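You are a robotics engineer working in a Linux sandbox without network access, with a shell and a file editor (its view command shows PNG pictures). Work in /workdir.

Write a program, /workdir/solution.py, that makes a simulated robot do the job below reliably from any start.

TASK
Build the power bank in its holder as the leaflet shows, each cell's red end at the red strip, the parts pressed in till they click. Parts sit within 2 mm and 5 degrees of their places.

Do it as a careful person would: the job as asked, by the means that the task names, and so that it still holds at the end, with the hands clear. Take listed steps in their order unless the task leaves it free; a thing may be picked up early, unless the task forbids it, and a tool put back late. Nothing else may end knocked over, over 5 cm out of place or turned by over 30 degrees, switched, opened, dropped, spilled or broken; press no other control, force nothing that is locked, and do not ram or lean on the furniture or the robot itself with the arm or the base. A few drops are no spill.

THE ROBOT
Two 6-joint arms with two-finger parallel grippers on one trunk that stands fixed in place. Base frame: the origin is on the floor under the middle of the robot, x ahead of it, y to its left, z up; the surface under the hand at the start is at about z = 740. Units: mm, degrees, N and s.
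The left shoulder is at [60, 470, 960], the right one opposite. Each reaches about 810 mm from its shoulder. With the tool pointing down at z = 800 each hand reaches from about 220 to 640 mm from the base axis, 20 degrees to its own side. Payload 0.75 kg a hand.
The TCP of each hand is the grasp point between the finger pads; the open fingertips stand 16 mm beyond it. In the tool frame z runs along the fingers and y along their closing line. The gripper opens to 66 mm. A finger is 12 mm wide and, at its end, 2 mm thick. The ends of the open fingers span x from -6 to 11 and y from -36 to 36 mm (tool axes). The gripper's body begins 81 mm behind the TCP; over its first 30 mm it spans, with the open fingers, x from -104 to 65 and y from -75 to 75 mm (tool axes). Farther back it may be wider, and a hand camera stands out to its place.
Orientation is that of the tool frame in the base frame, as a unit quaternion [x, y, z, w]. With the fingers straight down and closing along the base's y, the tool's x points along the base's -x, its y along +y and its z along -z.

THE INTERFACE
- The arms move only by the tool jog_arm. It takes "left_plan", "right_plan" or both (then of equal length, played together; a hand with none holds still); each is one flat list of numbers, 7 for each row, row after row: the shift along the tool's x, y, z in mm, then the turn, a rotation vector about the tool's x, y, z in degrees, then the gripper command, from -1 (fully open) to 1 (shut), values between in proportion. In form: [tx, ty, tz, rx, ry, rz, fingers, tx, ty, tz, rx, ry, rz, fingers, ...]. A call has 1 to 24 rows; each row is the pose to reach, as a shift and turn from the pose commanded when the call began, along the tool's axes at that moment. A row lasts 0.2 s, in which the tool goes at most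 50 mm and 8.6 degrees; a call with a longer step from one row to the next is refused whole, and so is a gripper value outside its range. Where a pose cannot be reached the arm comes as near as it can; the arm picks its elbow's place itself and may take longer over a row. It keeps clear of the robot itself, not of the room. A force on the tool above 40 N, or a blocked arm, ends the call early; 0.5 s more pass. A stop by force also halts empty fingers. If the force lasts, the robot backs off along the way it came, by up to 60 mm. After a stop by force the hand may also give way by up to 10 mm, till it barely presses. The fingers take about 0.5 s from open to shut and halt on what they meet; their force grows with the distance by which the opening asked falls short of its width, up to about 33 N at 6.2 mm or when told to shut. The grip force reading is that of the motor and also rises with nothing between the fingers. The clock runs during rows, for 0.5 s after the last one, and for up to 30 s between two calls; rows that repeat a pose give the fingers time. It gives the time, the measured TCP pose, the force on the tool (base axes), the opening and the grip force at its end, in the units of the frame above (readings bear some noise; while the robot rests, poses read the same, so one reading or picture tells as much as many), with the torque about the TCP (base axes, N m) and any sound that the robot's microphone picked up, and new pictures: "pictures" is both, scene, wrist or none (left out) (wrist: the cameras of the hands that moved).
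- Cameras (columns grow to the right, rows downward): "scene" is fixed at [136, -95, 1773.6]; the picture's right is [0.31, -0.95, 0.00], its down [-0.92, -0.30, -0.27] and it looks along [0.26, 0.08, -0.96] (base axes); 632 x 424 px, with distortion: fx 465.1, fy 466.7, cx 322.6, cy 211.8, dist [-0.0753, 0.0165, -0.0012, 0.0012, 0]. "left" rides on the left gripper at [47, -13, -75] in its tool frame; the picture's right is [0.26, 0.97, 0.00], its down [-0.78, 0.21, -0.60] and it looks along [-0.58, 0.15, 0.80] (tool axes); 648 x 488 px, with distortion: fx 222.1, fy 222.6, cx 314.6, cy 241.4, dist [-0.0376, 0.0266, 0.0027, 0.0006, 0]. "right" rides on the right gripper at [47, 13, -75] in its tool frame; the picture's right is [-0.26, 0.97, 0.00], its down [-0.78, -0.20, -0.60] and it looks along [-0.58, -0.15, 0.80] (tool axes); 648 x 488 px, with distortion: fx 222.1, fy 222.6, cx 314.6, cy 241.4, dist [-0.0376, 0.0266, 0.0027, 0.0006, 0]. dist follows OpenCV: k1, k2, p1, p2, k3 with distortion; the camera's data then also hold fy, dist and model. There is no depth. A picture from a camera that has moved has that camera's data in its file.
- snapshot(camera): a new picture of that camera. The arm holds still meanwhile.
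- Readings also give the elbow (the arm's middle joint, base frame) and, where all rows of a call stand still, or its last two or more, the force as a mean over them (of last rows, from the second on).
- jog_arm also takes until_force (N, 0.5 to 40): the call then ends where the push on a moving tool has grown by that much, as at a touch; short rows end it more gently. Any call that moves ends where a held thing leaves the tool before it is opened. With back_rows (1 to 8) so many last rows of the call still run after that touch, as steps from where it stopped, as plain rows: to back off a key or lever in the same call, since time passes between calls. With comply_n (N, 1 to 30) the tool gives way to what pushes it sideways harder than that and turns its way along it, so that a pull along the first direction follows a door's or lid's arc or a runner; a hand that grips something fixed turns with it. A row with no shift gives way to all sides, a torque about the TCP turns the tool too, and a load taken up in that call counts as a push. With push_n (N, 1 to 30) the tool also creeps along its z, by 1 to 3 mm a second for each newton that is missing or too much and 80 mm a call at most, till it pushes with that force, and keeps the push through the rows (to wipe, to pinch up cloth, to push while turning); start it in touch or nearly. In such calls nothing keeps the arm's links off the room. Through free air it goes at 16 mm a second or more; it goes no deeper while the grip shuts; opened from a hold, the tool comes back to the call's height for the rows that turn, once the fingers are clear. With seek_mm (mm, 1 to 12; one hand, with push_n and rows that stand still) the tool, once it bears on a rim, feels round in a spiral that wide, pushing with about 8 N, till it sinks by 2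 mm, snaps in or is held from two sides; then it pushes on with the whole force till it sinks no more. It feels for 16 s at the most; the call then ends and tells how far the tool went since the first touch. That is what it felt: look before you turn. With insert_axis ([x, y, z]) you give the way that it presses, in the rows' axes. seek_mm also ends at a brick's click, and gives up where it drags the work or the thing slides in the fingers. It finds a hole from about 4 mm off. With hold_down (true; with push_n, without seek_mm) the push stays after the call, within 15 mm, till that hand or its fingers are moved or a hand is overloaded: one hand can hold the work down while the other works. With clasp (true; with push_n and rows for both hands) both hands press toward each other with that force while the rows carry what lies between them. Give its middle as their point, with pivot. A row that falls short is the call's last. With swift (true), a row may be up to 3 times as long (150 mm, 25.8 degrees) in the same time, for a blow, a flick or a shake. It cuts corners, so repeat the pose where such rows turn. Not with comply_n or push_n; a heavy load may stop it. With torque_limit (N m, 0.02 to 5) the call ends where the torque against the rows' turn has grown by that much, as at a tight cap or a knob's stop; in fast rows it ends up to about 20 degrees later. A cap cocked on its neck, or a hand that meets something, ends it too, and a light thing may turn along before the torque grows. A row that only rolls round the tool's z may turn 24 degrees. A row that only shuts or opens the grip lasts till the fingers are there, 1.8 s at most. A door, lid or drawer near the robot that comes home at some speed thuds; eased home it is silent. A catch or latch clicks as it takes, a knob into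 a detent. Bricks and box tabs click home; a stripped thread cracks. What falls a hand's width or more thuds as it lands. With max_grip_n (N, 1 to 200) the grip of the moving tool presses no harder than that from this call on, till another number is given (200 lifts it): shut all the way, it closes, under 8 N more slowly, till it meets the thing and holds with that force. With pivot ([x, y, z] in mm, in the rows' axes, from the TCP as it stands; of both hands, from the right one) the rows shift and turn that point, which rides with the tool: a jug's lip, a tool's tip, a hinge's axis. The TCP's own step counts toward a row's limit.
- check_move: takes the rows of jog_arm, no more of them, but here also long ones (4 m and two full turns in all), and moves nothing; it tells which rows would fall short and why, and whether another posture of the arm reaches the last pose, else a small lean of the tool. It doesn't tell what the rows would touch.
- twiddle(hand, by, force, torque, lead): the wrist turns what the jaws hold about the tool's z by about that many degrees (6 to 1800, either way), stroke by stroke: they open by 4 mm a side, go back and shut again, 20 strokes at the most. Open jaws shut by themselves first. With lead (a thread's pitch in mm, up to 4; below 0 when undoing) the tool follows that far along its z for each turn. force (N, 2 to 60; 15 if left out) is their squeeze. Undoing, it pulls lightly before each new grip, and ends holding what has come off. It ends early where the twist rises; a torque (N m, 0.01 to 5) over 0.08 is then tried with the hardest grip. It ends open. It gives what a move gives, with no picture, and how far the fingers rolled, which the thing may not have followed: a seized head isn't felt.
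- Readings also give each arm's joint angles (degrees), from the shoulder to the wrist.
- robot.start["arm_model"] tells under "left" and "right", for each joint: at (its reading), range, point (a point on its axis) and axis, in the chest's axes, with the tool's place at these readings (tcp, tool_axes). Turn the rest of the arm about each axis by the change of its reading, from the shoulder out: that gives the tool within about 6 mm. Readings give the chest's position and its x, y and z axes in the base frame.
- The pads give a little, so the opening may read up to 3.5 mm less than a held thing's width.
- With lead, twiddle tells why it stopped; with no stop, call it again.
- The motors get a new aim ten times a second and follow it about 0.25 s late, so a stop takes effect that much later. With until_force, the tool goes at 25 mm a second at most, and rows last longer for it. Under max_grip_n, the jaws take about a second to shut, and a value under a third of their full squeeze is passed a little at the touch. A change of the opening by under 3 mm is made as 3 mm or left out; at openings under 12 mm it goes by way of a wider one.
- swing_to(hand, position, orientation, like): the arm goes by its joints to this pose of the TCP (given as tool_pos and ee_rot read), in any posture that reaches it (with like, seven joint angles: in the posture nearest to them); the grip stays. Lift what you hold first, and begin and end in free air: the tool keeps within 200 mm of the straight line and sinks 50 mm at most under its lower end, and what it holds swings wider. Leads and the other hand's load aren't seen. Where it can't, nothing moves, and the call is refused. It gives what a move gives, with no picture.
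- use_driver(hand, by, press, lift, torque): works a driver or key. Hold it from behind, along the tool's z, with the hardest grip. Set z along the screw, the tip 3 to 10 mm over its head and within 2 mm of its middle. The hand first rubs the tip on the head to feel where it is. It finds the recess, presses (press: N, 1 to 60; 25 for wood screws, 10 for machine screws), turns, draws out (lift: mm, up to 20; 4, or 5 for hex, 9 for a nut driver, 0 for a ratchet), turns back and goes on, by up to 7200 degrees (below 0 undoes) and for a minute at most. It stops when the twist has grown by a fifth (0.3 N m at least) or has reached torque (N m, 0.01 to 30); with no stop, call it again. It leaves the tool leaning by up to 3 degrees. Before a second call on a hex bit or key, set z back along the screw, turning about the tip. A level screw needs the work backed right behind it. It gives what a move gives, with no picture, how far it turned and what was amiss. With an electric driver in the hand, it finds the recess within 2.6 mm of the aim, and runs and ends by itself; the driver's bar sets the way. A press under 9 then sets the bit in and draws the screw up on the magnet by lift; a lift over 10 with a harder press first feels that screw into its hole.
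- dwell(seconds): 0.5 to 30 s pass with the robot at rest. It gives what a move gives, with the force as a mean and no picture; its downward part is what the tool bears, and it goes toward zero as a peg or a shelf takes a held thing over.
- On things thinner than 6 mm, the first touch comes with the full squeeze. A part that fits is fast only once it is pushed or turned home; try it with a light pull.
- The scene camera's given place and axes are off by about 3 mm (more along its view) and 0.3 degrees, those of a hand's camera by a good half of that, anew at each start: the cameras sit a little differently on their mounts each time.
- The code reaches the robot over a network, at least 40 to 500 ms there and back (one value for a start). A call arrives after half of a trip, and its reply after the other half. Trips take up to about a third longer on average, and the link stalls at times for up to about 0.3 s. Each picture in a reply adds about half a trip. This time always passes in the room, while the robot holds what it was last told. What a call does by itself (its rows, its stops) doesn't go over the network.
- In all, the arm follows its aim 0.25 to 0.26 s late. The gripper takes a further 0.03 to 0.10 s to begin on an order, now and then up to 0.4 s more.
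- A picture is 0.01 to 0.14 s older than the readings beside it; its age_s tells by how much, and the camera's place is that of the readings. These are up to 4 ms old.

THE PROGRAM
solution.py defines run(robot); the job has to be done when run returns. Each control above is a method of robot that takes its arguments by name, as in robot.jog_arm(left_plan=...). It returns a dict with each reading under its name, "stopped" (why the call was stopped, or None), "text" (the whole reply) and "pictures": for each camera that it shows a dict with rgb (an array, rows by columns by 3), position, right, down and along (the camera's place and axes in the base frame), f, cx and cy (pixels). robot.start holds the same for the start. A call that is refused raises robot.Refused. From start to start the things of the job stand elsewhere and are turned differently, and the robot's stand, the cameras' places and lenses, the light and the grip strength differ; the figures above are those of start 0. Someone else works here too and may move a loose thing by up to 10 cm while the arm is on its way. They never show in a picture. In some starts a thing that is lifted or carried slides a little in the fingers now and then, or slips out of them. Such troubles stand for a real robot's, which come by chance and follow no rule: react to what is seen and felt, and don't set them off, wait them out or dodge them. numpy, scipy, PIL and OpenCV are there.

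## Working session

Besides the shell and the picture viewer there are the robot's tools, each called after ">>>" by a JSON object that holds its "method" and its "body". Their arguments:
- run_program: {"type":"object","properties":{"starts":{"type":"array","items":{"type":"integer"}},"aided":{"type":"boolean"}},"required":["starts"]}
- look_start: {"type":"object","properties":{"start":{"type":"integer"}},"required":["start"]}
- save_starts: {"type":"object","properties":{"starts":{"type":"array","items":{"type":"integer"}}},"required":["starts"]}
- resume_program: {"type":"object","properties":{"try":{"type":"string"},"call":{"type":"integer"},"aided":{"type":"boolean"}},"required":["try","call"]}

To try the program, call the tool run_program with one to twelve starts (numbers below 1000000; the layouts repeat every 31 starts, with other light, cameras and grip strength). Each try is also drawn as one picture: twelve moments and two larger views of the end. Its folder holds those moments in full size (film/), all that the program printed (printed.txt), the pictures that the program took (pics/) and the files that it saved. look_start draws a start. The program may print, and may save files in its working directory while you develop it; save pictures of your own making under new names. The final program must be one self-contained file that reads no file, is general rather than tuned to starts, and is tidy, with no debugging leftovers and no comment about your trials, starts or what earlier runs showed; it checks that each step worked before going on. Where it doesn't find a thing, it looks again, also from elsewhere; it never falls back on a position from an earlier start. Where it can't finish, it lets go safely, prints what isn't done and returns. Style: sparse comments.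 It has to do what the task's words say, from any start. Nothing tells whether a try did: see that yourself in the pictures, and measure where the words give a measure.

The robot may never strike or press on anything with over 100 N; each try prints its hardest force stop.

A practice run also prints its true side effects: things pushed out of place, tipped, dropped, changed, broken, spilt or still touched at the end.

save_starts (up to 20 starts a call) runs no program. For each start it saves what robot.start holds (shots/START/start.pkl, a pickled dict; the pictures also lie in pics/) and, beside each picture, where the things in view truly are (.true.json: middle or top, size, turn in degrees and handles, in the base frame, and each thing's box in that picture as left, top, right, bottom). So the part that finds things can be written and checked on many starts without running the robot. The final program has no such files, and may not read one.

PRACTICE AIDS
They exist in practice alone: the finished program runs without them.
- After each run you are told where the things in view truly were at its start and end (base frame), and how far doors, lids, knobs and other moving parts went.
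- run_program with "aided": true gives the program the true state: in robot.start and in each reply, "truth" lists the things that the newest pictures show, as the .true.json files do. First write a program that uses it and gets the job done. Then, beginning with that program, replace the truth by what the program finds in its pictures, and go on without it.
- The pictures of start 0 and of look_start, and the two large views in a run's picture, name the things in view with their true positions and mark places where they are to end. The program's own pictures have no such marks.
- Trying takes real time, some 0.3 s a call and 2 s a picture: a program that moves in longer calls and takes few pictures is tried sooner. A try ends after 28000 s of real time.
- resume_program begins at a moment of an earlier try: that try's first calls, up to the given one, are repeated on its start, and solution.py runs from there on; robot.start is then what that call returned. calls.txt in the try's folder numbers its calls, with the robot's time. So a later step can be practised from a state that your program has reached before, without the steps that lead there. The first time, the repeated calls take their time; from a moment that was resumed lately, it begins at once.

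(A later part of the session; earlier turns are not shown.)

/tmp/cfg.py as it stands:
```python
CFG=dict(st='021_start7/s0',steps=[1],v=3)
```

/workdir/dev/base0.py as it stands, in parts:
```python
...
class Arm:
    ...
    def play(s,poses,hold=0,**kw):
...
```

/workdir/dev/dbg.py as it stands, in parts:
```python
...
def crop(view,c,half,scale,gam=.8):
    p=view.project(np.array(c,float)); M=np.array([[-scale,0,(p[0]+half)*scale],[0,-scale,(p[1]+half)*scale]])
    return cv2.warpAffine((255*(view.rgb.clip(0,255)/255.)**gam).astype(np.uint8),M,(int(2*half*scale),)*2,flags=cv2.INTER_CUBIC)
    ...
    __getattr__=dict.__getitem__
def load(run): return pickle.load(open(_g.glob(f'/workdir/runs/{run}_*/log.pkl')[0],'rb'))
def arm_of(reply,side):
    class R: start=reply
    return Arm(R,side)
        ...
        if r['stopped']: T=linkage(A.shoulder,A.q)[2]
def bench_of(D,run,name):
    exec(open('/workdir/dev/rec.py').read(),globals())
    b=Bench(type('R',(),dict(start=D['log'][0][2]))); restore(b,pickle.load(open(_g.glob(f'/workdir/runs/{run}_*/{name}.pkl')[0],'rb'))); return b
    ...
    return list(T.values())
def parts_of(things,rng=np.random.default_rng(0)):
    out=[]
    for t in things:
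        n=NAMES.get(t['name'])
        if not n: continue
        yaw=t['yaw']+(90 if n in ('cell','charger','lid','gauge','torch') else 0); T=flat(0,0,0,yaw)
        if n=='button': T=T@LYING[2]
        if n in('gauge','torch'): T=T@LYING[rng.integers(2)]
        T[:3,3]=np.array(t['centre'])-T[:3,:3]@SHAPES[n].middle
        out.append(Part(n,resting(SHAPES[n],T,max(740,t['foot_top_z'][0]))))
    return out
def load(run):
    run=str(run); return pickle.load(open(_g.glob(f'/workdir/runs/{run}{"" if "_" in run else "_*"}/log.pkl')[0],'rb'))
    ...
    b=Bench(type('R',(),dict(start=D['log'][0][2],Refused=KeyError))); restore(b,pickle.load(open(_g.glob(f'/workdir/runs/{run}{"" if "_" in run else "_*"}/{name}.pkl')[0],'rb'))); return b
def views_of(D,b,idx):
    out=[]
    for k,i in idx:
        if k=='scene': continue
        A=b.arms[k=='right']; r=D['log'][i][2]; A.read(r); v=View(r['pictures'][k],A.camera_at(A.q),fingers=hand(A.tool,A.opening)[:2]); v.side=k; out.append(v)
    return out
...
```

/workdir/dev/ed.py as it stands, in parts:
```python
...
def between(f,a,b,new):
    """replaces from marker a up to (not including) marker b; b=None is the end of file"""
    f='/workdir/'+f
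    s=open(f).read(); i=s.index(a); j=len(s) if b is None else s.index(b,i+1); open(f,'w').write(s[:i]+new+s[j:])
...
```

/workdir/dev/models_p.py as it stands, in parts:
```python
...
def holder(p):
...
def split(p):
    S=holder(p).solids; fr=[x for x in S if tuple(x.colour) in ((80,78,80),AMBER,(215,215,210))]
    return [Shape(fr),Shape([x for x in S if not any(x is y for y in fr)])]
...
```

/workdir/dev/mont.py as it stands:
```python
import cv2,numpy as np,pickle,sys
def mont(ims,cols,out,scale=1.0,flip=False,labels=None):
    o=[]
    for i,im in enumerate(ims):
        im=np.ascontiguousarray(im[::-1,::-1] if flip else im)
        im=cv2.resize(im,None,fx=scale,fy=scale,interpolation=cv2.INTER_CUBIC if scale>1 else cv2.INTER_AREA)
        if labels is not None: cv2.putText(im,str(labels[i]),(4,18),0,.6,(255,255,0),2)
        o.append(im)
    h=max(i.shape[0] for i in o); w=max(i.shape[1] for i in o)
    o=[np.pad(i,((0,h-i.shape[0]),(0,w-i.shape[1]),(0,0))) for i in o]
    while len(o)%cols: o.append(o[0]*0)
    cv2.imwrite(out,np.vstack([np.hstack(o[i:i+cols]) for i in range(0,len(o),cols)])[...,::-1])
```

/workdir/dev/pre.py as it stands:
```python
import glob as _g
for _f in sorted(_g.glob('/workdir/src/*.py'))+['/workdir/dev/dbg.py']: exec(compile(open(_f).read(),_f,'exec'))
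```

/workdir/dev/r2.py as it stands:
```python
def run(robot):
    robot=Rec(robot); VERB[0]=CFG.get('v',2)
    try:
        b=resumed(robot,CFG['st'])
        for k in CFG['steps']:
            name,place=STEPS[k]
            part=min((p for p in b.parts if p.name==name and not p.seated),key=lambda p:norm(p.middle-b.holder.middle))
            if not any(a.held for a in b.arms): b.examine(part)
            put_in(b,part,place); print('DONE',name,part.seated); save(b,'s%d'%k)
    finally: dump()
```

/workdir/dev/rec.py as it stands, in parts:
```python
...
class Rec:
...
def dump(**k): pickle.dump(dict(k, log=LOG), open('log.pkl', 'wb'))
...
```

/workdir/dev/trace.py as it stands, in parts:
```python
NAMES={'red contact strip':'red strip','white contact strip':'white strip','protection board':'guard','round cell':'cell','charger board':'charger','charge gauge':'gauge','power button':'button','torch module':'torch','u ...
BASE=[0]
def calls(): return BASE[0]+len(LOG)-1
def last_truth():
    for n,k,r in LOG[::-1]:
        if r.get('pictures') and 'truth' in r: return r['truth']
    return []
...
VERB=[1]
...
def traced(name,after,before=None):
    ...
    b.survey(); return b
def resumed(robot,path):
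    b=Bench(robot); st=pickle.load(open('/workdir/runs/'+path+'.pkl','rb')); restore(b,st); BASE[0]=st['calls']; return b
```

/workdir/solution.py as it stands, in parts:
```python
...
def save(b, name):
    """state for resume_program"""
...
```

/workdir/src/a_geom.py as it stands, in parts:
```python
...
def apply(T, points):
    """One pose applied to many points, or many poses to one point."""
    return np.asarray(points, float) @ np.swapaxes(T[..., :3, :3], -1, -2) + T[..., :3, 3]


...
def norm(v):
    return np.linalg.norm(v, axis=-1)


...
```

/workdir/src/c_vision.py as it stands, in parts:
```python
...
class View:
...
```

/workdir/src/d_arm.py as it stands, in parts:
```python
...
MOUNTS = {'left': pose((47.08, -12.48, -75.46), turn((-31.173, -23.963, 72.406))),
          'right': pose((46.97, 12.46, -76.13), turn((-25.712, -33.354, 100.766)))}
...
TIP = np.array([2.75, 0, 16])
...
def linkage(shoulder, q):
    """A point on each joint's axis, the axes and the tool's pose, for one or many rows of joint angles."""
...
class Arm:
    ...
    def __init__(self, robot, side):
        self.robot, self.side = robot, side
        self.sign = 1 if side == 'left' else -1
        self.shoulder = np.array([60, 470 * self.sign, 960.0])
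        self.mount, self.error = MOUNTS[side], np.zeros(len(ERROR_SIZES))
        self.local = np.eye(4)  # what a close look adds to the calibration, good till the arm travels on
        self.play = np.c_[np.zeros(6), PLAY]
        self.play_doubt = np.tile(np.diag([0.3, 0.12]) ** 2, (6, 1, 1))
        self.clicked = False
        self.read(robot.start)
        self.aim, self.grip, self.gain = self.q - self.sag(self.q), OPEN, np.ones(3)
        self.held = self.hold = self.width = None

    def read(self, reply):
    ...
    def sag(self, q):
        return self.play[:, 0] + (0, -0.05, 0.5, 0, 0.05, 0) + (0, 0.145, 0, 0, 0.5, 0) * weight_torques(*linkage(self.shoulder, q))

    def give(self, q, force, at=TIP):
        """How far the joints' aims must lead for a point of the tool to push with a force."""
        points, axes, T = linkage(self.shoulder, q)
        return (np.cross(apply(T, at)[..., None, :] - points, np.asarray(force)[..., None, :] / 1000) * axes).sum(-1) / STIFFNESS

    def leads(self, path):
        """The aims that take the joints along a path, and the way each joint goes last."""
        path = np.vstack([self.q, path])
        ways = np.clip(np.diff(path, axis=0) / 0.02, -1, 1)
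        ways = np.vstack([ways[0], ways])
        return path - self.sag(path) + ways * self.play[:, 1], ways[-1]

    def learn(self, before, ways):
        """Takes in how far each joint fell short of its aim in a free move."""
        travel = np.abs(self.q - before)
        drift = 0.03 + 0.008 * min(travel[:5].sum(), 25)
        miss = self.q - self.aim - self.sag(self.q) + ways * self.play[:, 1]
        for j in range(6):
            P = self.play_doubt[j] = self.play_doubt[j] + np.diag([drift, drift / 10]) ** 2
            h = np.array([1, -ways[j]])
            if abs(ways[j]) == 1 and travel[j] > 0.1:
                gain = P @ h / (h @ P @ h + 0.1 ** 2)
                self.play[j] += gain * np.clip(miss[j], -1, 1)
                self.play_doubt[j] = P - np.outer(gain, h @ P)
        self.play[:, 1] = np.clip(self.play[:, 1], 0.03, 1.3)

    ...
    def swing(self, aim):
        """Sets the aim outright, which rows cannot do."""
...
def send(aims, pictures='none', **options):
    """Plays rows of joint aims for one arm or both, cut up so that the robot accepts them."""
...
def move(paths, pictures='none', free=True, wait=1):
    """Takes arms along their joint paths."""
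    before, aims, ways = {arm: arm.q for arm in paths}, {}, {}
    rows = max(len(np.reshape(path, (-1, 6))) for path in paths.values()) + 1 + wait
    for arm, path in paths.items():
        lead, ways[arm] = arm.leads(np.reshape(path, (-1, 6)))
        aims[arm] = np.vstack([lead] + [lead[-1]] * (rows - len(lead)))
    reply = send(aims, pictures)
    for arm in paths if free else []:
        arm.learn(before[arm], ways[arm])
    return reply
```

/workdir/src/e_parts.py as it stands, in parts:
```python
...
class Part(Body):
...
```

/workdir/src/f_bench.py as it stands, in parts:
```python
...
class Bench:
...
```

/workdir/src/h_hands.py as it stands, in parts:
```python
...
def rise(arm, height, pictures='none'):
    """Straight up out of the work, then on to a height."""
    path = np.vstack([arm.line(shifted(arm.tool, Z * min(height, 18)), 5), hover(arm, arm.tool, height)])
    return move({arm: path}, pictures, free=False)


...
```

>>> {"method": "resume_program", "body": {"try": "021_start7", "call": 68, "aided": true}}

```text
start 7: the program ran to its end; ended at 349 s after 56 calls; force stops 1, the hardest at 40 N; side effects: none; picture: runs/022_start7/film.png
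truly, at the start (base frame, mm): red contact strip middle [639.0, 203.0, 754.0], turned -91.0 degrees; white contact strip middle [593.0, 204.0, 754.0], turned -91.0 degrees; protection board middle [524.0, -246.0, 754.0], turned -108.0 degrees; round cell middle [322.0, 182.0, 749.0], turned -146.0 degrees; round cell middle [416.0, 207.0, 755.0], turned 89.0 degrees; round cell middle [416.0, 124.0, 755.0], turned 104.0 degrees; round cell middle [515.0, 259.0, 755.0], turned -91.0 degrees; round cell middle [514.0, 205.0, 755.0], turned -91.0 degrees; round cell middle [530.0, 100.0, 752.0], turned 130.0 degrees; charger board middle [473.0, -317.0, 759.0], turned -111.0 degrees; charge gauge middle [505.0, -202.0, 751.0], turned 168.0 degrees; power button middle [387.0, -320.0, 750.0], turned -144.0 degrees; torch module middle [332.0, 20.0, 745.0], turned -50.0 degrees; upper shell middle [420.0, -23.0, 767.0], turned -81.0 degrees; parts board middle [445.0, -258.0, 747.0], turned -108.0 degrees; lower shell middle [535.0, -35.0, 762.0], turned -90.0 degrees
truly, at the end (base frame, mm): red contact strip middle [639.0, 203.0, 754.0], turned -91.0 degrees; white contact strip middle [593.0, 204.0, 754.0], turned -91.0 degrees; protection board middle [523.0, -247.0, 754.0], turned -107.0 degrees; round cell middle [322.0, 182.0, 749.0], turned -146.0 degrees; round cell middle [416.0, 207.0, 755.0], turned 89.0 degrees; round cell middle [416.0, 124.0, 755.0], turned 104.0 degrees; round cell middle [515.0, 259.0, 755.0], turned -91.0 degrees; round cell middle [514.0, 205.0, 755.0], turned -91.0 degrees; round cell middle [530.0, 100.0, 752.0], turned 130.0 degrees; charger board middle [535.0, -106.0, 762.0], turned -90.0 degrees; charge gauge middle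 [503.0, -203.0, 751.0], turned 170.0 degrees; power button middle [387.0, -320.0, 751.0], turned 86.0 degrees; torch module middle [560.0, -110.0, 768.0], turned 158.0 degrees; upper shell middle [420.0, -23.0, 767.0], turned -81.0 degrees; lower shell middle [535.0, -35.0, 762.0], turned -90.0 degrees; parts board middle [445.0, -258.0, 747.0], turned -108.0 degrees
9 -0.76] 125
   way [-0.8 -0.6 -0. ] [ 0.  0. -1.] 1.27 0.86
   way [-0.2 -0.1  1. ] [-0.7 -0.6 -0.2] 0.58 0.48
   way [0.1 0.2 1. ] [ 0.6 -0.8  0.1] 0.35 0.27
   way [-0.8 -0.6 -0. ] [ 0.  0. -1.] 1.27 0.85
   way [ 0.6 -0.8  0. ] [ 0. -0. -1.] 0.99 0.60
   way [0.8 0.6 0. ] [ 0. -0. -1.] 0.97 0.90
   way [-0.6  0.8 -0. ] [ 0. -0. -1.] 0.77 0.58
   way [-0.6  0.8 -0. ] [-0.8 -0.6  0.1] 0.66 0.54
   way [-0.8 -0.6 -0.1] [ 0.6 -0.8  0.3] 1.02 0.56
   way [ 0.6 -0.8  0. ] [ 0.8  0.6 -0.2] 0.69 0.47
   way [ 0.6  0.7 -0.2] [-0.8  0.6 -0. ] 0.68 0.45
   way [ 0.2  0.1 -1. ] [-0.7 -0.6 -0.2] 1.09 0.74
   way [ 0.  -0.1 -1. ] [ 0.8 -0.6  0. ] 1.05 0.49
74 EXAMINE torch True [339.9  19.5 742.8] z[-0.77 -0.64 -0.02] h5 true [332  20 745] t90 y-50
74 PLAN torch pick:l/43 rest:l/48 pick:r/12 seat:r/12
78  refit [ 0.1  1.1 -2.1] [1. 1. 0.] sc 1.20 sh 0.91 [340.   20.6 740.7] z[-0.76 -0.64 -0.03] h62 true [332  20 745] t90 y-50
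79  refit [0.1 0.5 0.5] [0. 1. 0.] sc 1.30 sh 0.93 [340.1  21.1 741.1] z[-0.76 -0.65 -0.02] h85 true [332  20 745] t90 y-50
84  hold d [-0.3  0.1  0. ] [ 0.  -0.4 -0. ] sh 0.80 op 10.8 true [332  22 776] t90 y-48
84  picked
84 PLAN torch rest:l/48 pick:r/12 seat:r/12
86  bearing True [ 0.8 -0.8  2.1] sh 0.86 rel [-149.9  140.3   27. ] [ 0.4  0.8 28.8] sh 0.93 true [411  31 797] t2 y119
90 PLAN torch pick:r/12 seat:r/12
94  refit [-0.4 -0.  -0.6] [-0.  3. -0.] sc 1.18 sh 0.94 [418.2  30.2 777.9] z[0.04 0.   1.  ] h29 true [412  31 780] t0 y119
95  refit [-0.4 -0.  -0.6] [ 0.  0. -1.] sc 1.33 sh 0.97 [417.7  30.1 777.3] z[ 0.05 -0.01  1.  ] h28 true [412  31 780] t0 y119
100  hold d [ 0.  -0.3 -0.4] [-0.3  2.3 -0.3] sh 0.79 op 10.8 true [413  30 813] t1 y118
100  picked
100 PLAN torch seat:r/10
101  hold d [-0.  -0.1  0.1] [-0.   0.6 -0.3] sh 0.79 op 10.8 true [ 564 -111  796] t1 y91
101  bearing True [0.3 0.4 0.5] sh 0.77 rel [ 2.2 -0.6 25.2] [-0.4 -0.4  0.6] sh 0.80 true [ 564 -111  796] t1 y91
102  bearing True [-0.1  0.3 -0.2] sh 0.75 rel [-1.4 -1.9  5.9] [-0.2  0.2 -0.3] sh 0.78 true [ 560 -113  777] t1 y90
106  bearing True [-0.  -0.1 -0.1] sh 0.78 rel [-0.9  0.5  2.9] [0.  0.3 0.1] sh 0.79 true [ 561 -110  774] t1 y90
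110  feel False [ 5.2  4.6 -2.9] None
114  bearing True [-0.7 -0.1 -1. ] sh 0.77 
122  bear False [ -4.6 -13.1  -8.5] [-5.0, -4.2, 1.4] stopped in row 1 (right hand): the force on the tool passed its limit at 40 N (the readings are from after the stop); the commanded pose is now the measured one
DONE torch False
saved s1 124
```

```bash
cd /workdir && cat > /tmp/v.py <<'E'
exec(open('/workdir/dev/pre.py').read())
# usage: v.py run base call,call,... [half scale]
D=load(sys.argv[1]); base=int(sys.argv[2]); ims=[]; lab=[]
half=int(sys.argv[4]) if len(sys.argv)>4 else 110; sc=float(sys.argv[5]) if len(sys.argv)>5 else 2
for c in map(int,sys.argv[3].split(',')):
    n,k,r=D['log'][c-base]
    print(c,n,{a:b for a,b in k.items() if 'plan' not in a},{a:b for a,b in r.items() if a not in('text','truth','pictures') and a[:4] not in('left','righ','ches')})
    for side,p in r.get('pictures',{}).items():
        v=View(p,MOUNTS.get(side)); ims.append(crop(v,TIP+Z*3,half,sc)); lab.append(c)
if ims: mont(ims,min(len(ims),3),'/tmp/v.png',labels=lab)
E
python /tmp/v.py 022_start7 68 102,106,107,108,109,110,111,114,115 70 3; sed -n 100,125p runs/022_start7/calls.txt | cut -c1-200
```

```text
102 jog_arm {'pictures': 'wrist'} {'stopped': None, 't': 299.7}
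106 snapshot {'camera': 'right'} {'stopped': None, 'taken': ''}
107 jog_arm {'pictures': 'none'} {'stopped': None, 't': 305.6}
108 jog_arm {'pictures': 'none'} {'stopped': None, 't': 306.8}
109 jog_arm {'pictures': 'none'} {'stopped': None, 't': 308.0}
110 jog_arm {'pictures': 'none', 'push_n': 25, 'seek_mm': 4, 'insert_axis': [-0.18244398455562477, 0.009995247733465636, 0.9831654425996744]} {'stopped': None, 't': 326.9, 'the right tool went since the first touch': [-0.3, 0.2, -0.3]}
111 jog_arm {'pictures': 'none'} {'stopped': None, 't': 329.1}
114 jog_arm {'pictures': 'wrist'} {'stopped': None, 't': 333.7}
115 jog_arm {'pictures': 'none'} {'stopped': None, 't': 335.4}
100 294.3 s jog_arm
101 297.5 s jog_arm
102 299.7 s jog_arm
103 301.5 s jog_arm
104 302.7 s jog_arm
105 303.9 s jog_arm
106 304.0 s snapshot
107 305.6 s jog_arm
108 306.8 s jog_arm
109 308.0 s jog_arm
110 326.9 s jog_arm
111 329.1 s jog_arm
112 331.3 s jog_arm
113 332.3 s swing_to
114 333.7 s jog_arm
115 335.4 s jog_arm
116 336.7 s jog_arm
117 337.9 s jog_arm
118 339.1 s jog_arm
119 340.7 s jog_arm
120 342.1 s jog_arm
121 343.6 s jog_arm
122 344.2 s jog_arm
123 346.4 s jog_arm
124 348.6 s jog_arm
```

View /tmp/v.png

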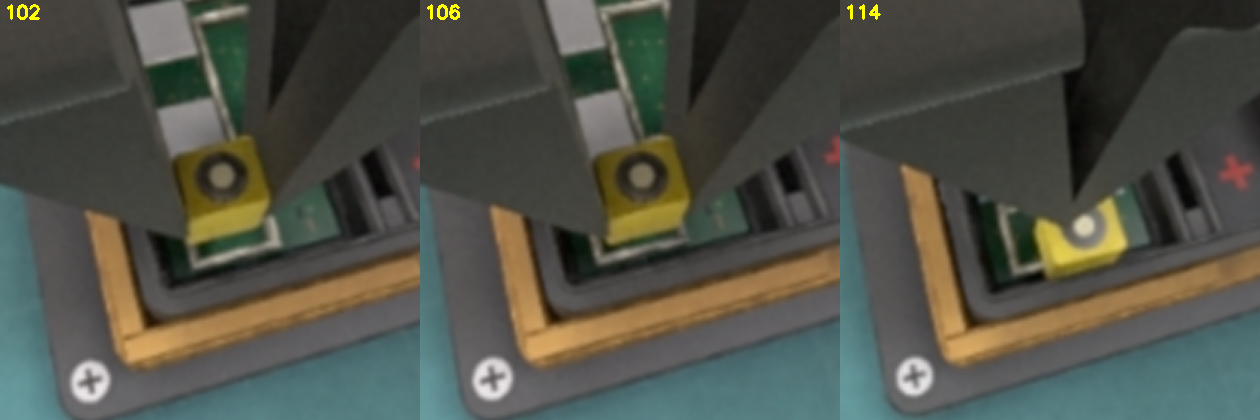

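```bash
cd /workdir && ./e <<'EOF'
sub(D,"        self.clicked = False\n","        self.clicked, self.ways = False, np.zeros(6)\n")
sub(D,"""        lead, ways[arm] = arm.leads(np.reshape(path, (-1, 6)))
""","""        lead, arm.ways = arm.leads(np.reshape(path, (-1, 6)))
""")
sub(D,"before, aims, ways = {arm: arm.q for arm in paths}, {}, {}","before, aims = {arm: arm.q for arm in paths}, {}")
sub(D,"arm.learn(before[arm], ways[arm])","arm.learn(before[arm])")
sub(D,"def learn(self, before, ways):","def learn(self, before):")
sub(D,"        travel = np.abs(self.q - before)\n","        travel, ways = np.abs(self.q - before), self.ways\n")
sub(D,"    def give(self","""    def rates(self, at):
        \"\"\"How a point of the tool shifts and turns for a degree of each joint.\"\"\"
        points, axes, T = linkage(self.shoulder, self.q)
        return np.c_[np.radians(np.cross(axes, apply(T, at) - points)), axes].T

    def give(self""")
open('/workdir/'+D,'a').write('''

def inch(arm, change, pictures='none'):
    """A small move of some joints, while the others stay held by their friction."""
    ways = np.sign(change) * (np.abs(change) > 0.03)
    aim = arm.q + change * np.abs(ways) - arm.sag(arm.q) + ways * arm.play[:, 1] * 0.85
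    aim, arm.ways = np.where(ways * arm.ways == 1, arm.aim + change, aim), ways
    return send({arm: [aim] * 2}, pictures)
''')
EOF
cat > dev/r3.py <<'E'
def run(robot):
    robot=Rec(robot); VERB[0]=1
    try:
        b=resumed(robot,'021_start7/s0'); BASE[0]=102; A=b.arms[1]; rng=np.random.default_rng(0)
        A.aim=A.q-A.sag(A.q); A.grip=0; A.swing(A.aim); rise(A,15)
        for k in range(10):
            target=A.tip+np.r_[rng.normal(size=2)*1.0,-3]; out=[]
            for i in range(4):
                J=A.rates(TIP)[:3]; d=np.linalg.solve(J[:,[1,3,4]],target-A.tip); e=J[:,[3,4]]@d[1:]; out.append('%.2f'%norm(e))
                if i==3: break
                q=A.q; c=np.r_[0,0,0,d[1:],0]; inch(A,c)
                if k<3: print(c,A.q-q)
            q=A.q; inch(A,np.r_[0,d[0],0,0,0,0]); J=A.rates(TIP)[:3]; d2=np.linalg.solve(J[:,[1,3,4]],target-A.tip)
            print(out,'down',d[0].round(2),A.q-q,'miss',J[:,[3,4]]@d2[1:])
            q=A.q; inch(A,np.r_[0,-d[0],0,0,0,0]); print('    up',A.q-q)
    finally: dump()
E
./mk r3 ""
```

```text
(no output)
```

>>> {"method": "resume_program", "body": {"try": "022_start7", "call": 101}}

```text
start 7: the program crashed; ended at 300 s after 3 calls; force stops 0; side effects: pb torch is still touched; picture: runs/023_start7/film.png
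truly, at the start (base frame, mm): red contact strip middle [639.0, 203.0, 754.0], turned -91.0 degrees; white contact strip middle [593.0, 204.0, 754.0], turned -91.0 degrees; protection board middle [524.0, -246.0, 754.0], turned -108.0 degrees; round cell middle [322.0, 182.0, 749.0], turned -146.0 degrees; round cell middle [416.0, 207.0, 755.0], turned 89.0 degrees; round cell middle [416.0, 124.0, 755.0], turned 104.0 degrees; round cell middle [515.0, 259.0, 755.0], turned -91.0 degrees; round cell middle [514.0, 205.0, 755.0], turned -91.0 degrees; round cell middle [530.0, 100.0, 752.0], turned 130.0 degrees; charger board middle [473.0, -317.0, 759.0], turned -111.0 degrees; charge gauge middle [505.0, -202.0, 751.0], turned 168.0 degrees; power button middle [387.0, -320.0, 750.0], turned -144.0 degrees; torch module middle [332.0, 20.0, 745.0], turned -50.0 degrees; upper shell middle [420.0, -23.0, 767.0], turned -81.0 degrees; parts board middle [445.0, -258.0, 747.0], turned -108.0 degrees; lower shell middle [535.0, -35.0, 762.0], turned -90.0 degrees
truly, at the end (base frame, mm): red contact strip middle [639.0, 203.0, 754.0], turned -91.0 degrees; white contact strip middle [593.0, 204.0, 754.0], turned -91.0 degrees; protection board middle [523.0, -247.0, 754.0], turned -107.0 degrees; round cell middle [322.0, 182.0, 749.0], turned -146.0 degrees; round cell middle [416.0, 207.0, 755.0], turned 89.0 degrees; round cell middle [416.0, 124.0, 755.0], turned 104.0 degrees; round cell middle [515.0, 259.0, 755.0], turned -91.0 degrees; round cell middle [514.0, 205.0, 755.0], turned -91.0 degrees; round cell middle [530.0, 100.0, 752.0], turned 130.0 degrees; charger board middle [535.0, -106.0, 762.0], turned -90.0 degrees; power button middle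 [387.0, -320.0, 751.0], turned 86.0 degrees; torch module middle [562.0, -111.0, 792.0], turned 123.0 degrees; upper shell middle [420.0, -23.0, 767.0], turned -81.0 degrees; lower shell middle [535.0, -35.0, 762.0], turned -90.0 degrees; parts board middle [420.0, -23.0, 756.0], turned -79.0 degrees; parts board middle [445.0, -258.0, 747.0], turned -108.0 degrees
Traceback (most recent call last):
  File "solution.py", line 1685, in run
    A.aim=A.q-A.sag(A.q); A.grip=0; A.swing(A.aim); rise(A,15)
                                                    ~~~~^^^^^^
  File "solution.py", line 1393, in rise
    return move({arm: path}, pictures, free=False)
  File "solution.py", line 797, in move
    reply = send(aims, pictures)
  File "solution.py", line 786, in send
    raise Setback(cut)
<run_path>.Setback: right hand out of reach, approached as far as the arm can
```

```bash
cd /workdir && cat > dev/rec.py <<'E'


import pickle, time, os, copy, glob
np.set_printoptions(precision=2, suppress=True, linewidth=200)
LOG = []; STATES = {}; BENCH = []; BASE = [0]
def calls(): return BASE[0] + len(LOG) - 1
class Rec:
    def __init__(s, r): s.r = r; s.start = r.start; s.Refused = r.Refused; LOG.append(('start', {}, r.start))
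    def __getattr__(s, n):
        def f(**k):
            if BENCH: STATES[calls()] = state(BENCH[0])
            x = getattr(s.r, n)(**k)
            if n != 'check_move': LOG.append((n, k, x))
            return x
        return f
def dump(**k):
    if BENCH: STATES[calls()] = state(BENCH[0])
    pickle.dump(STATES, open('states.pkl', 'wb'))
    log = [(n, a, dict(r, pictures={c: dict(p, rgb=cv2.imencode('.jpg', p['rgb'], [1, 97, cv2.IMWRITE_JPEG_SAMPLING_FACTOR, cv2.IMWRITE_JPEG_SAMPLING_FACTOR_444])[1]) for c, p in r.get('pictures', {}).items()})) for n, a, r in LOG]
    pickle.dump(dict(k, log=log, base=BASE[0]), open('log.pkl', 'wb'))
def state(b):
    return dict(calls=calls(), holder=b.holder.T, shell=b.shell.T, sight=[(s[0].side, *s[1:]) for s in b.sightings], parts=[(p.name, p.T, p.seated) for p in b.parts],
              arms=[dict({k: copy.deepcopy(v) for k, v in a.__dict__.items() if k not in ('reply', 'robot', 'held')}, held=b.parts.index(a.held) if a.held in b.parts else None) for a in b.arms])
def restore(b, st):
    b.holder.T = st['holder']; b.shell.T = st.get('shell', st['holder']); b.sightings = [(b.arms[s[0] == 'right'], *s[1:]) for s in st['sight']]
    b.parts = [Part(n, T) for n, T, _ in st['parts']]
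    for p, (_, _, s) in zip(b.parts, st['parts']): p.seated = s
    for a, d in zip(b.arms, st['arms']): a.__dict__.update(copy.deepcopy(d)); a.held = None if d['held'] is None else b.parts[d['held']]
def resumed(robot, run, call):
    b = Bench(robot); d = glob.glob('/workdir/runs/%03d_*' % run if isinstance(run, int) else '/workdir/runs/' + run)[0]
    st = pickle.load(open(d + '/states.pkl', 'rb'))[call] if isinstance(call, int) else pickle.load(open(d + '/' + call + '.pkl', 'rb'))
    restore(b, st); BASE[0] = st['calls']; return b
E
./e <<'EOF'
between('dev/trace.py',"BASE=[0]","def last_truth","")
between('dev/trace.py',"def resumed",None,"traced('Bench.__init__',lambda r,c,b,*a:BENCH.append(b))\n")
sub('dev/r2.py',"resumed(robot,CFG['st'])","resumed(robot,*CFG['st'])")
sub('dev/r2.py',"print('DONE',name,part.seated); save(b,'s%d'%k)","print(calls(),'DONE',name,part.seated)")
sub('dev/r3.py',"b=resumed(robot,'021_start7/s0'); BASE[0]=102; A=b.arms[1];","b=resumed(robot,21,'s0'); BASE[0]=101; A=b.arms[1]; A.read(robot.start);")
between('dev/dbg.py',"def load(run): return","def arm_of","")
between('dev/dbg.py',"def bench_of(D,run,name):","NAMES=","")
between('dev/dbg.py',"def parts_of","def views_of",'''def rundir(run): return _g.glob('/workdir/runs/'+(run if '_' in str(run) else '%03d_*'%int(run)))[0]
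def load(run):
    D=pickle.load(open(rundir(run)+'/log.pkl','rb'))
    for _,_,r in D['log']:
        for p in r.get('pictures',{}).values():
            if p['rgb'].ndim<3: p['rgb']=cv2.imdecode(p['rgb'],1)
    if os.path.exists(rundir(run)+'/states.pkl'): D['states']=pickle.load(open(rundir(run)+'/states.pkl','rb'))
    return D
exec(open('/workdir/dev/rec.py').read())
def bench_at(D,call):
    b=Bench(type('R',(),dict(start=D['log'][0][2],Refused=KeyError))); restore(b,D['states'][call])
    for a in b.arms: a.reply=D['log'][call-D['base']][2]
    return b
def bench_of(D,run,name):
    b=Bench(type('R',(),dict(start=D['log'][0][2],Refused=KeyError))); restore(b,pickle.load(open(rundir(run)+f'/{name}.pkl','rb'))); return b
''')
EOF
./mk r3 ""
```

```text
(no output)
```

>>> {"method": "resume_program", "body": {"try": "022_start7", "call": 101}}

```text
start 7: the program ran to its end; ended at 352 s after 52 calls; force stops 0; side effects: pb torch is still touched; picture: runs/024_start7/film.png
truly, at the start (base frame, mm): red contact strip middle [639.0, 203.0, 754.0], turned -91.0 degrees; white contact strip middle [593.0, 204.0, 754.0], turned -91.0 degrees; protection board middle [524.0, -246.0, 754.0], turned -108.0 degrees; round cell middle [322.0, 182.0, 749.0], turned -146.0 degrees; round cell middle [416.0, 207.0, 755.0], turned 89.0 degrees; round cell middle [416.0, 124.0, 755.0], turned 104.0 degrees; round cell middle [515.0, 259.0, 755.0], turned -91.0 degrees; round cell middle [514.0, 205.0, 755.0], turned -91.0 degrees; round cell middle [530.0, 100.0, 752.0], turned 130.0 degrees; charger board middle [473.0, -317.0, 759.0], turned -111.0 degrees; charge gauge middle [505.0, -202.0, 751.0], turned 168.0 degrees; power button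 middle [387.0, -320.0, 750.0], turned -144.0 degrees; torch module middle [332.0, 20.0, 745.0], turned -50.0 degrees; upper shell middle [420.0, -23.0, 767.0], turned -81.0 degrees; parts board middle [445.0, -258.0, 747.0], turned -108.0 degrees; lower shell middle [535.0, -35.0, 762.0], turned -90.0 degrees
truly, at the end (base frame, mm): red contact strip middle [639.0, 203.0, 754.0], turned -91.0 degrees; white contact strip middle [593.0, 204.0, 754.0], turned -91.0 degrees; protection board middle [523.0, -247.0, 754.0], turned -107.0 degrees; round cell middle [322.0, 182.0, 749.0], turned -146.0 degrees; round cell middle [416.0, 207.0, 755.0], turned 89.0 degrees; round cell middle [416.0, 124.0, 755.0], turned 104.0 degrees; round cell middle [515.0, 259.0, 755.0], turned -91.0 degrees; round cell middle [514.0, 205.0, 755.0], turned -91.0 degrees; round cell middle [530.0, 100.0, 752.0], turned 130.0 degrees; charger board middle [535.0, -106.0, 762.0], turned -90.0 degrees; power button middle [387.0, -320.0, 751.0], turned 86.0 degrees; torch module middle [565.0, -111.0, 819.0], turned 91.0 degrees; upper shell middle [420.0, -23.0, 767.0], turned -81.0 degrees; lower shell middle [535.0, -35.0, 762.0], turned -90.0 degrees; parts board middle [420.0, -23.0, 756.0], turned -79.0 degrees; parts board middle [445.0, -258.0, 747.0], turned -108.0 degrees
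[ 0.    0.    0.   -0.06 -0.21  0.  ] [ 0.   -0.07  0.11 -0.02 -0.23  0.01]
[ 0.    0.    0.   -0.05 -0.07  0.  ] [ 0.   -0.01 -0.   -0.    0.01 -0.  ]
[ 0.    0.    0.   -0.05 -0.08  0.  ] [-0.01  0.05 -0.12  0.03  0.12 -0.01]
['0.82', '0.33', '0.35', '0.42'] down 0.32 [ 0.02 -0.05  0.31 -0.11  0.09  0.02] miss [1.22 1.09 0.17]
    up [-0.02 -0.72  0.62 -0.01 -0.52 -0.05]
[ 0.    0.    0.   -0.09 -0.36  0.  ] [ 0.   -0.06  0.51 -0.02 -0.74  0.03]
[ 0.    0.    0.   -0.08 -0.03  0.  ] [-0.01 -0.06  0.15 -0.25  0.14  0.02]
[ 0.    0.    0.    0.19 -0.29  0.  ] [-0.    0.05 -0.1   0.05  0.11 -0.01]
['1.40', '0.32', '1.31', '1.35'] down 0.09 [-0.01 -0.1   0.61 -0.   -0.56  0.02] miss [0.35 1.09 0.04]
    up [ 0.03 -0.09  0.03 -0.08  0.01  0.02]
[ 0.    0.    0.    0.16 -0.15  0.  ] [-0.02 -0.12  0.61  0.18 -0.37 -0.  ]
[ 0.    0.    0.    0.05 -0.27  0.  ] [ 0.01 -0.02  0.    0.03 -0.08 -0.05]
[ 0.    0.    0.   -0.02 -0.19  0.  ] [ 0.01 -0.   -0.01 -0.03  0.02  0.06]
['0.82', '1.05', '0.74', '0.79'] down 0.12 [-0.02 -0.09  0.35  0.04 -0.51 -0.05] miss [ 0.04 -0.04  0.01]
    up [-0.   -0.11  0.05  0.03 -0.19 -0.  ]
['2.47', '1.18', '0.22', '0.25'] down 0.36 [-0.   -0.03  0.09 -0.05 -0.12 -0.05] miss [-0.07  0.24 -0.02]
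    up [-0.01 -0.68  0.56  0.04 -0.47  0.01]
['0.84', '2.07', '0.17', '0.11'] down 0.14 [ 0.01  0.03  0.36 -0.05 -0.04 -0.04] miss [0.72 0.57 0.13]
    up [-0.02  0.06 -0.34 -0.01  0.62  0.02]
['0.49', '0.54', '0.69', '0.68'] down 0.16 [ 0.02  0.01  0.15 -0.05  0.06  0.01] miss [ 0.65 -0.26  0.12]
    up [-0.02 -0.22  0.08 -0.   -0.11 -0.01]
['1.84', '1.05', '1.06', '1.09'] down 0.34 [-0.01 -0.03  0.09 -0.07 -0.16 -0.05] miss [-1.3  -0.56 -0.24]
    up [ 0.02 -0.39  0.51 -0.03 -0.27  0.02]
['0.76', '0.38', '0.52', '0.50'] down 0.11 [-0.    0.02  0.4  -0.06 -0.2  -0.04] miss [0.63 0.83 0.11]
    up [-0.   -0.01 -0.01 -0.03  0.21 -0.  ]
['0.16', '0.25', '0.25', '0.23'] down 0.31 [ 0.   -0.03  0.05 -0.1  -0.09 -0.04] miss [-0.31 -0.13 -0.06]
    up [-0.02 -0.38  0.2  -0.02 -0.29 -0.01]
['1.85', '0.92', '0.78', '0.71'] down 0.44 [ 0.    0.11 -0.06 -0.11 -0.05 -0.04] miss [-1.15 -0.27 -0.23]
    up [-0.02 -0.59  0.25 -0.01 -0.25 -0.01]
```

```bash
cd /workdir && cat > /tmp/b1.py <<'E'
exec(open('/workdir/dev/pre.py').read())
D=load(24); S=D['states']; a0=q0=None
for c in sorted(S)[2:34]:
    a=S[c]['arms'][1]
    if a0 is None: a0,q0=a['aim'],a['q']; print(q0,a['play'].T)
    sh=np.array([60,-470,960.]); 
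    print(c,'aim',(a['aim']-q0)[:5],'q',(a['q']-q0)[:5],'q-aim',(a['q']-a['aim'])[:5],'dP cmd',(linkage(sh,a['aim'])[2]-linkage(sh,S[c-1]['arms'][1]['aim'])[2])[:3,3].round(1),(linkage(sh,a['q'])[2]-linkage(sh,S[c-1]['arms'][1]['q'])[2])[:3,3].round(1))
E
python /tmp/b1.py
```

```text
[  37.38   61.11   35.21   -6.25   77.74 -141.98] [[ 0.07  0.21 -0.14 -0.03 -0.16  0.03]
 [ 0.31  0.77  0.31  0.09  0.09  0.26]]
103 aim [-0.07 -1.37 -1.01 -0.01  0.02] q [0. 0. 0. 0. 0.] q-aim [ 0.07  1.37  1.01  0.01 -0.02] dP cmd [-0.6 -0.6 14.9] [-1.4 -1.1 14.5]
104 aim [-0.07 -1.66 -0.36 -0.11 -0.28] q [ 0.   -0.07  0.11 -0.02 -0.23] q-aim [0.07 1.59 0.47 0.08 0.05] dP cmd [-0.5 -0.8 -0.4] [0.4 0.3 0.2]
105 aim [-0.07 -1.73 -0.25 -0.15 -0.35] q [ 0.   -0.08  0.11 -0.02 -0.22] q-aim [0.07 1.65 0.36 0.13 0.13] dP cmd [ 0.1 -0.1  0.2] [0.  0.  0.1]
106 aim [-0.07 -1.74 -0.25 -0.2  -0.43] q [-0.01 -0.03 -0.01  0.01 -0.1 ] q-aim [0.05 1.71 0.24 0.21 0.33] dP cmd [0.3 0.1 0.2] [-0.  -0.1  0.1]
107 aim [-0.08 -0.71 -0.37  0.03 -0.09] q [ 0.01 -0.08  0.3  -0.1  -0.01] q-aim [ 0.09  0.63  0.67 -0.14  0.09] dP cmd [ -2.7  -1.3 -10.6] [-1.  -1.  -1.2]
108 aim [-0.06 -2.72 -0.06 -0.08  0.  ] q [-0.01 -0.79  0.91 -0.11 -0.53] q-aim [ 0.05  1.92  0.98 -0.04 -0.53] dP cmd [ 2.2  1.4 19.8] [0.9 0.5 4.4]
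109 aim [-0.08 -2.45  0.55 -0.26 -0.96] q [-0.01 -0.85  1.42 -0.13 -1.27] q-aim [ 0.07  1.6   0.87  0.12 -0.31] dP cmd [ 0.8 -0.3 -5.8] [ 0.5  0.4 -1.9]
110 aim [-0.08 -2.51  1.06 -0.34 -0.99] q [-0.02 -0.91  1.57 -0.39 -1.13] q-aim [ 0.06  1.6   0.51 -0.05 -0.14] dP cmd [-1.2 -1.2 -2.2] [-0.2 -1.4 -0.2]
111 aim [-0.09 -2.56  1.21 -0.09 -1.28] q [-0.03 -0.86  1.47 -0.34 -1.01] q-aim [ 0.07  1.7   0.27 -0.25  0.27] dP cmd [-0.   0.9 -0.2] [-0.2  0.  -0. ]
112 aim [-0.1  -1.77  1.11 -0.31 -1.01] q [-0.04 -0.96  2.08 -0.34 -1.58] q-aim [ 0.06  0.81  0.97 -0.03 -0.57] dP cmd [-1.3 -2.  -8. ] [-0.2 -0.2 -2.1]
113 aim [-0.1  -3.37  1.72 -0.31 -1.57] q [-0.   -1.05  2.1  -0.41 -1.57] q-aim [ 0.1   2.32  0.39 -0.1   0.  ] dP cmd [ 2.3  1.7 13.9] [0.  0.1 0.8]
114 aim [-0.07 -2.71  1.74 -0.14 -1.79] q [-0.03 -1.17  2.72 -0.24 -1.94] q-aim [ 0.05  1.54  0.97 -0.09 -0.16] dP cmd [-1.1  0.3 -7.2] [-1.  -0.3 -2.1]
115 aim [-0.1  -2.82  2.35 -0.09 -2.06] q [-0.01 -1.19  2.72 -0.2  -2.03] q-aim [ 0.08  1.64  0.36 -0.11  0.03] dP cmd [-0.9 -0.8 -2.1] [0.1 0.4 0.2]
116 aim [-0.08 -2.84  2.36 -0.18 -2.25] q [-0.01 -1.19  2.71 -0.23 -2.  ] q-aim [ 0.08  1.65  0.35 -0.06  0.25] dP cmd [0.6 0.3 0.3] [-0.  -0.   0.1]
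117 aim [-0.08 -2.07  2.35 -0.21 -2.  ] q [-0.02 -1.28  3.06 -0.2  -2.51] q-aim [ 0.05  0.79  0.71  0.01 -0.51] dP cmd [-2.  -1.6 -8.4] [ 0.4  0.3 -0.8]
118 aim [-0.09 -3.71  2.7  -0.17 -2.5 ] q [-0.02 -1.39  3.11 -0.17 -2.7 ] q-aim [ 0.07  2.32  0.41  0.   -0.2 ] dP cmd [ 3.   2.3 15.9] [0.5 0.5 0.9]
119 aim [-0.09 -3.04  2.75 -0.25 -3.43] q [-0.01 -1.33  2.96 -0.15 -2.93] q-aim [0.08 1.71 0.21 0.1  0.49] dP cmd [ 1.4  0.8 -7. ] [0.9 1.  0.3]
120 aim [-0.08 -2.98  2.6  -0.34 -3.73] q [-0.02 -1.34  2.95 -0.27 -3.25] q-aim [0.06 1.65 0.35 0.07 0.48] dP cmd [1.3 0.8 0.4] [1.2 0.3 0.3]
121 aim [-0.09 -2.99  2.59 -0.11 -3.25] q [-0.02 -1.37  3.   -0.22 -3.21] q-aim [ 0.07  1.62  0.41 -0.12  0.04] dP cmd [-1.7 -0.5 -0.2] [-0.3 -0.   0.1]
122 aim [-0.09 -2.01  2.64 -0.2  -3.21] q [-0.02 -1.4   3.09 -0.27 -3.33] q-aim [ 0.07  0.61  0.45 -0.07 -0.11] dP cmd [ -1.8  -1.7 -10.8] [ 0.2 -0.1 -0.1]
123 aim [-0.09 -4.07  2.73 -0.24 -3.33] q [-0.03 -2.08  3.65 -0.23 -3.79] q-aim [ 0.06  1.99  0.92  0.01 -0.46] dP cmd [ 3.6  2.5 21.8] [0.6 0.6 4.3]
124 aim [-0.1  -3.73  3.29 -0.44 -3.56] q [-0.   -2.03  3.86 -0.37 -3.24] q-aim [0.1  1.71 0.57 0.07 0.31] dP cmd [-1.2 -1.8 -6.7] [-2.2 -2.  -2. ]
125 aim [-0.07 -3.68  3.5  -0.54 -3.86] q [-0.02 -2.14  4.01 -0.46 -3.9 ] q-aim [ 0.05  1.54  0.51  0.08 -0.04] dP cmd [ 0.1  0.  -1.6] [1.8 0.8 0.7]
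126 aim [-0.09 -3.79  3.65 -0.32 -3.9 ] q [-0.03 -2.17  4.1  -0.35 -4.01] q-aim [ 0.06  1.63  0.45 -0.04 -0.1 ] dP cmd [-0.5  0.3  0.3] [-0.1  0.2 -0.2]
127 aim [-0.1  -3.02  3.74 -0.33 -4.01] q [-0.03 -2.14  4.45 -0.41 -4.05] q-aim [ 0.08  0.89  0.72 -0.08 -0.04] dP cmd [-1.2 -1.1 -8.7] [-1.1 -0.9 -2.3]
128 aim [-0.1  -4.58  4.09 -0.38 -4.05] q [-0.05 -2.07  4.11 -0.42 -3.43] q-aim [ 0.05  2.5   0.02 -0.04  0.63] dP cmd [ 1.6  1.1 14.7] [-0.5 -0.8  1. ]
129 aim [-0.12 -3.72  3.75 -0.2  -3.57] q [-0.04 -2.14  4.18 -0.36 -3.42] q-aim [ 0.08  1.58  0.44 -0.17  0.15] dP cmd [-1.8 -0.9 -7.5] [-0.3  0.1  0.3]
130 aim [-0.11 -3.79  3.82 -0.17 -3.72] q [-0.04 -2.18  4.2  -0.21 -3.72] q-aim [ 0.07  1.61  0.38 -0.05 -0.01] dP cmd [0.1 0.4 0.4] [0.5 1.1 0.4]
131 aim [-0.11 -3.83  3.84 -0.39 -3.51] q [-0.05 -2.22  4.66 -0.14 -4.05] q-aim [ 0.05  1.61  0.81  0.26 -0.54] dP cmd [-0.1 -1.   0.3] [-0.6 -0.3 -2. ]
132 aim [-0.12 -3.05  4.29 -0.11 -4.05] q [-0.04 -2.22  4.8  -0.18 -3.99] q-aim [ 0.09  0.84  0.51 -0.08  0.06] dP cmd [ -1.8  -0.3 -10.8] [-0.7 -0.5 -0.9]
133 aim [-0.1  -4.68  4.44 -0.16 -3.99] q [-0.05 -2.44  4.88 -0.19 -4.1 ] q-aim [ 0.05  2.24  0.44 -0.03 -0.11] dP cmd [ 2.1  1.6 16.6] [0.6 0.2 2. ]
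134 aim [-0.12 -4.09  4.52  0.28 -3.68] q [-0.04 -2.42  4.82  0.34 -3.48] q-aim [0.08 1.67 0.3  0.06 0.2 ] dP cmd [-2.8 -0.6 -7.2] [-2.7  0.2 -0.4]
```

```bash
cd /workdir && cat > dev/r3.py <<'E'
def inch(arm, change, pictures='none'):
    ways = np.sign(change) * (np.abs(change) > 0.03)
    aim = arm.q + change * np.abs(ways) - arm.sag(arm.q) + ways * arm.play[:, 1] * 0.85
    aim, arm.ways = np.where(ways * arm.ways == 1, arm.aim + change, aim), ways
    return arm.swing(aim)
def run(robot):
    robot=Rec(robot); VERB[0]=1
    try:
        b=resumed(robot,24,103); A=b.arms[1]; rng=np.random.default_rng(0)
        for k in range(8):
            target=A.tip+np.r_[rng.normal(size=2)*1.0,-3]; out=[]
            for i in range(4):
                J=A.rates(TIP)[:3]; d=np.linalg.solve(J[:,[1,3,4]],target-A.tip); e=J[:,[3,4]]@d[1:]; out.append('%.2f'%norm(e))
                if i==3: break
                q=A.q; c=np.r_[0,0,0,d[1:],0]; inch(A,c)
                if k<2: print(c,A.q-q,LOG[-1][0],A.reply['t'])
            q=A.q; inch(A,np.r_[0,d[0],0,0,0,0]); J=A.rates(TIP)[:3]; d2=np.linalg.solve(J[:,[1,3,4]],target-A.tip)
            print(out,'down',d[0].round(2),A.q-q,'miss',J[:,[3,4]]@d2[1:])
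            q=A.q; inch(A,np.r_[0,-d[0],0,0,0,0]); print('    up',A.q-q)
        for k in range(4): p=A.tip; send({A:[A.aim]*4}); print('still',A.tip-p)
        print(A.reply['text'])
    finally: dump()
E
./mk r3 ""
```

```text
(no output)
```

>>> {"method": "resume_program", "body": {"try": "024_start7", "call": 103}}

```text
start 7: the program ran to its end; ended at 340 s after 44 calls; force stops 0; side effects: pb torch is still touched; picture: runs/025_start7/film.png
truly, at the start (base frame, mm): red contact strip middle [639.0, 203.0, 754.0], turned -91.0 degrees; white contact strip middle [593.0, 204.0, 754.0], turned -91.0 degrees; protection board middle [524.0, -246.0, 754.0], turned -108.0 degrees; round cell middle [322.0, 182.0, 749.0], turned -146.0 degrees; round cell middle [416.0, 207.0, 755.0], turned 89.0 degrees; round cell middle [416.0, 124.0, 755.0], turned 104.0 degrees; round cell middle [515.0, 259.0, 755.0], turned -91.0 degrees; round cell middle [514.0, 205.0, 755.0], turned -91.0 degrees; round cell middle [530.0, 100.0, 752.0], turned 130.0 degrees; charger board middle [473.0, -317.0, 759.0], turned -111.0 degrees; charge gauge middle [505.0, -202.0, 751.0], turned 168.0 degrees; power button middle [387.0, -320.0, 750.0], turned -144.0 degrees; torch module middle [332.0, 20.0, 745.0], turned -50.0 degrees; upper shell middle [420.0, -23.0, 767.0], turned -81.0 degrees; parts board middle [445.0, -258.0, 747.0], turned -108.0 degrees; lower shell middle [535.0, -35.0, 762.0], turned -90.0 degrees
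truly, at the end (base frame, mm): red contact strip middle [639.0, 203.0, 754.0], turned -91.0 degrees; white contact strip middle [593.0, 204.0, 754.0], turned -91.0 degrees; protection board middle [523.0, -247.0, 754.0], turned -107.0 degrees; round cell middle [322.0, 182.0, 749.0], turned -146.0 degrees; round cell middle [416.0, 207.0, 755.0], turned 89.0 degrees; round cell middle [416.0, 124.0, 755.0], turned 104.0 degrees; round cell middle [515.0, 259.0, 755.0], turned -91.0 degrees; round cell middle [514.0, 205.0, 755.0], turned -91.0 degrees; round cell middle [530.0, 100.0, 752.0], turned 130.0 degrees; charger board middle [535.0, -106.0, 762.0], turned -90.0 degrees; charge gauge middle [503.0, -203.0, 751.0], turned 170.0 degrees; power button middle [387.0, -320.0, 751.0], turned 86.0 degrees; torch module middle [560.0, -113.0, 815.0], turned 90.0 degrees; upper shell middle [420.0, -23.0, 767.0], turned -81.0 degrees; lower shell middle [535.0, -35.0, 762.0], turned -90.0 degrees; parts board middle [420.0, -23.0, 756.0], turned -79.0 degrees
.  ] swing_to 302.2
[ 0.    0.    0.   -0.04 -0.13  0.  ] [-0.01  0.05 -0.12  0.03  0.12 -0.01] swing_to 303.0
['0.82', '0.48', '0.50', '0.58'] down 0.3 [ 0.   -0.04  0.08 -0.13 -0.13  0.01] miss [ 0.03  0.46 -0.  ]
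    up [ 0.02 -0.65  0.66  0.05 -0.53  0.02]
[ 0.    0.    0.   -0.09 -0.36  0.  ] [-0.03 -0.1   0.64  0.   -0.86 -0.03] swing_to 305.6
[ 0.    0.    0.   -0.03 -0.02  0.  ] [ 0.01 -0.03  0.09  0.   -0.08  0.01] swing_to 306.4
[ 0.    0.    0.   -0.07 -0.01  0.  ] [ 0.01 -0.01  0.01  0.    0.01  0.  ] swing_to 307.2
['1.40', '0.14', '0.25', '0.33'] down 0.07 [-0.01 -0.03  0.6   0.04 -0.64  0.03] miss [-0.1  -0.58 -0.01]
    up [-0.    0.04 -0.09  0.16  0.43 -0.03]
['0.82', '0.76', '0.40', '1.11'] down 0.43 [ 0.    0.03  0.15 -0.08 -0.27  0.02] miss [-0.06  0.84 -0.02]
    up [ 0.02 -0.26  0.01 -0.05  0.17  0.  ]
['2.45', '0.95', '0.84', '1.02'] down 0.37 [-0.01 -0.03  0.04 -0.05 -0.02 -0.  ] miss [0.58 0.97 0.1 ]
    up [ 0.01 -0.58  0.39  0.04 -0.43  0.01]
['0.85', '0.73', '0.38', '0.25'] down 0.01 [-0.01 -0.02  0.03 -0.   -0.01 -0.  ] miss [-0.22  0.01 -0.04]
    up [0. 0. 0. 0. 0. 0.]
['0.48', '0.61', '1.05', '1.73'] down 0.14 [-0.02 -0.11  0.59  0.01 -0.62  0.02] miss [0.96 0.8  0.17]
    up [ 0.03  0.01 -0.13 -0.05  0.37  0.  ]
['1.83', '0.15', '0.20', '0.22'] down 0.26 [-0.01 -0.03  0.07 -0.1  -0.    0.01] miss [0.09 0.55 0.01]
    up [-0.02 -0.56  0.51  0.07 -0.51 -0.  ]
['0.76', '0.63', '1.37', '0.22'] down 0.21 [-0.    0.03  0.29 -0.05 -0.11  0.01] miss [0.43 0.34 0.07]
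    up [-0.   -0.16  0.1   0.01 -0.05 -0.  ]
still [0.35 0.05 0.73]
still [ 0.01 -0.    0.29]
still [-0.02 -0.01  0.2 ]
still [ 0.08 -0.01  0.51]
t: 339.6
left_tool_pos: [389.4, 471.3, 992.2]
left_ee_rot: [0.557, 0.826, 0.053, 0.074]
left_wrist_force: [0.2, -0.5, -0.9]
left_mean force: [1.26, -0.23, -0.22]
left_ft_torque: [-0.02, 0.04, 0.01]
left_opening: 21.8
left_grip_force: 0.0
left_joint angles: [-0.1, -10.6, 0.0, 115.5, -0.3, 64.7, -68.0]
left_elbow: [63.1, 470.0, 1266.0]
right_tool_pos: [555.5, -117.1, 826.3]
right_ee_rot: [0.997, 0.005, 0.08, 0.001]
right_wrist_force: [14.0, 10.8, -2.7]
right_mean force: [13.8, 10.63, -2.82]
right_ft_torque: [-0.04, 0.08, -0.05]
right_opening: 10.8
right_grip_force: 33.2
right_joint angles: [37.3, 58.1, 0.0, 40.4, -5.9, 74.3, -142.1]
right_elbow: [288.1, -297.1, 1068.1]
right joints allow a turn about the tool's z of: [310.0, -30.0]
chest position: [0.0, 0.0, 960.0]
chest axes: [[1.0, 0.0, 0.0], [0.0, 1.0, 0.0], [0.0, 0.0, 1.0]]
```

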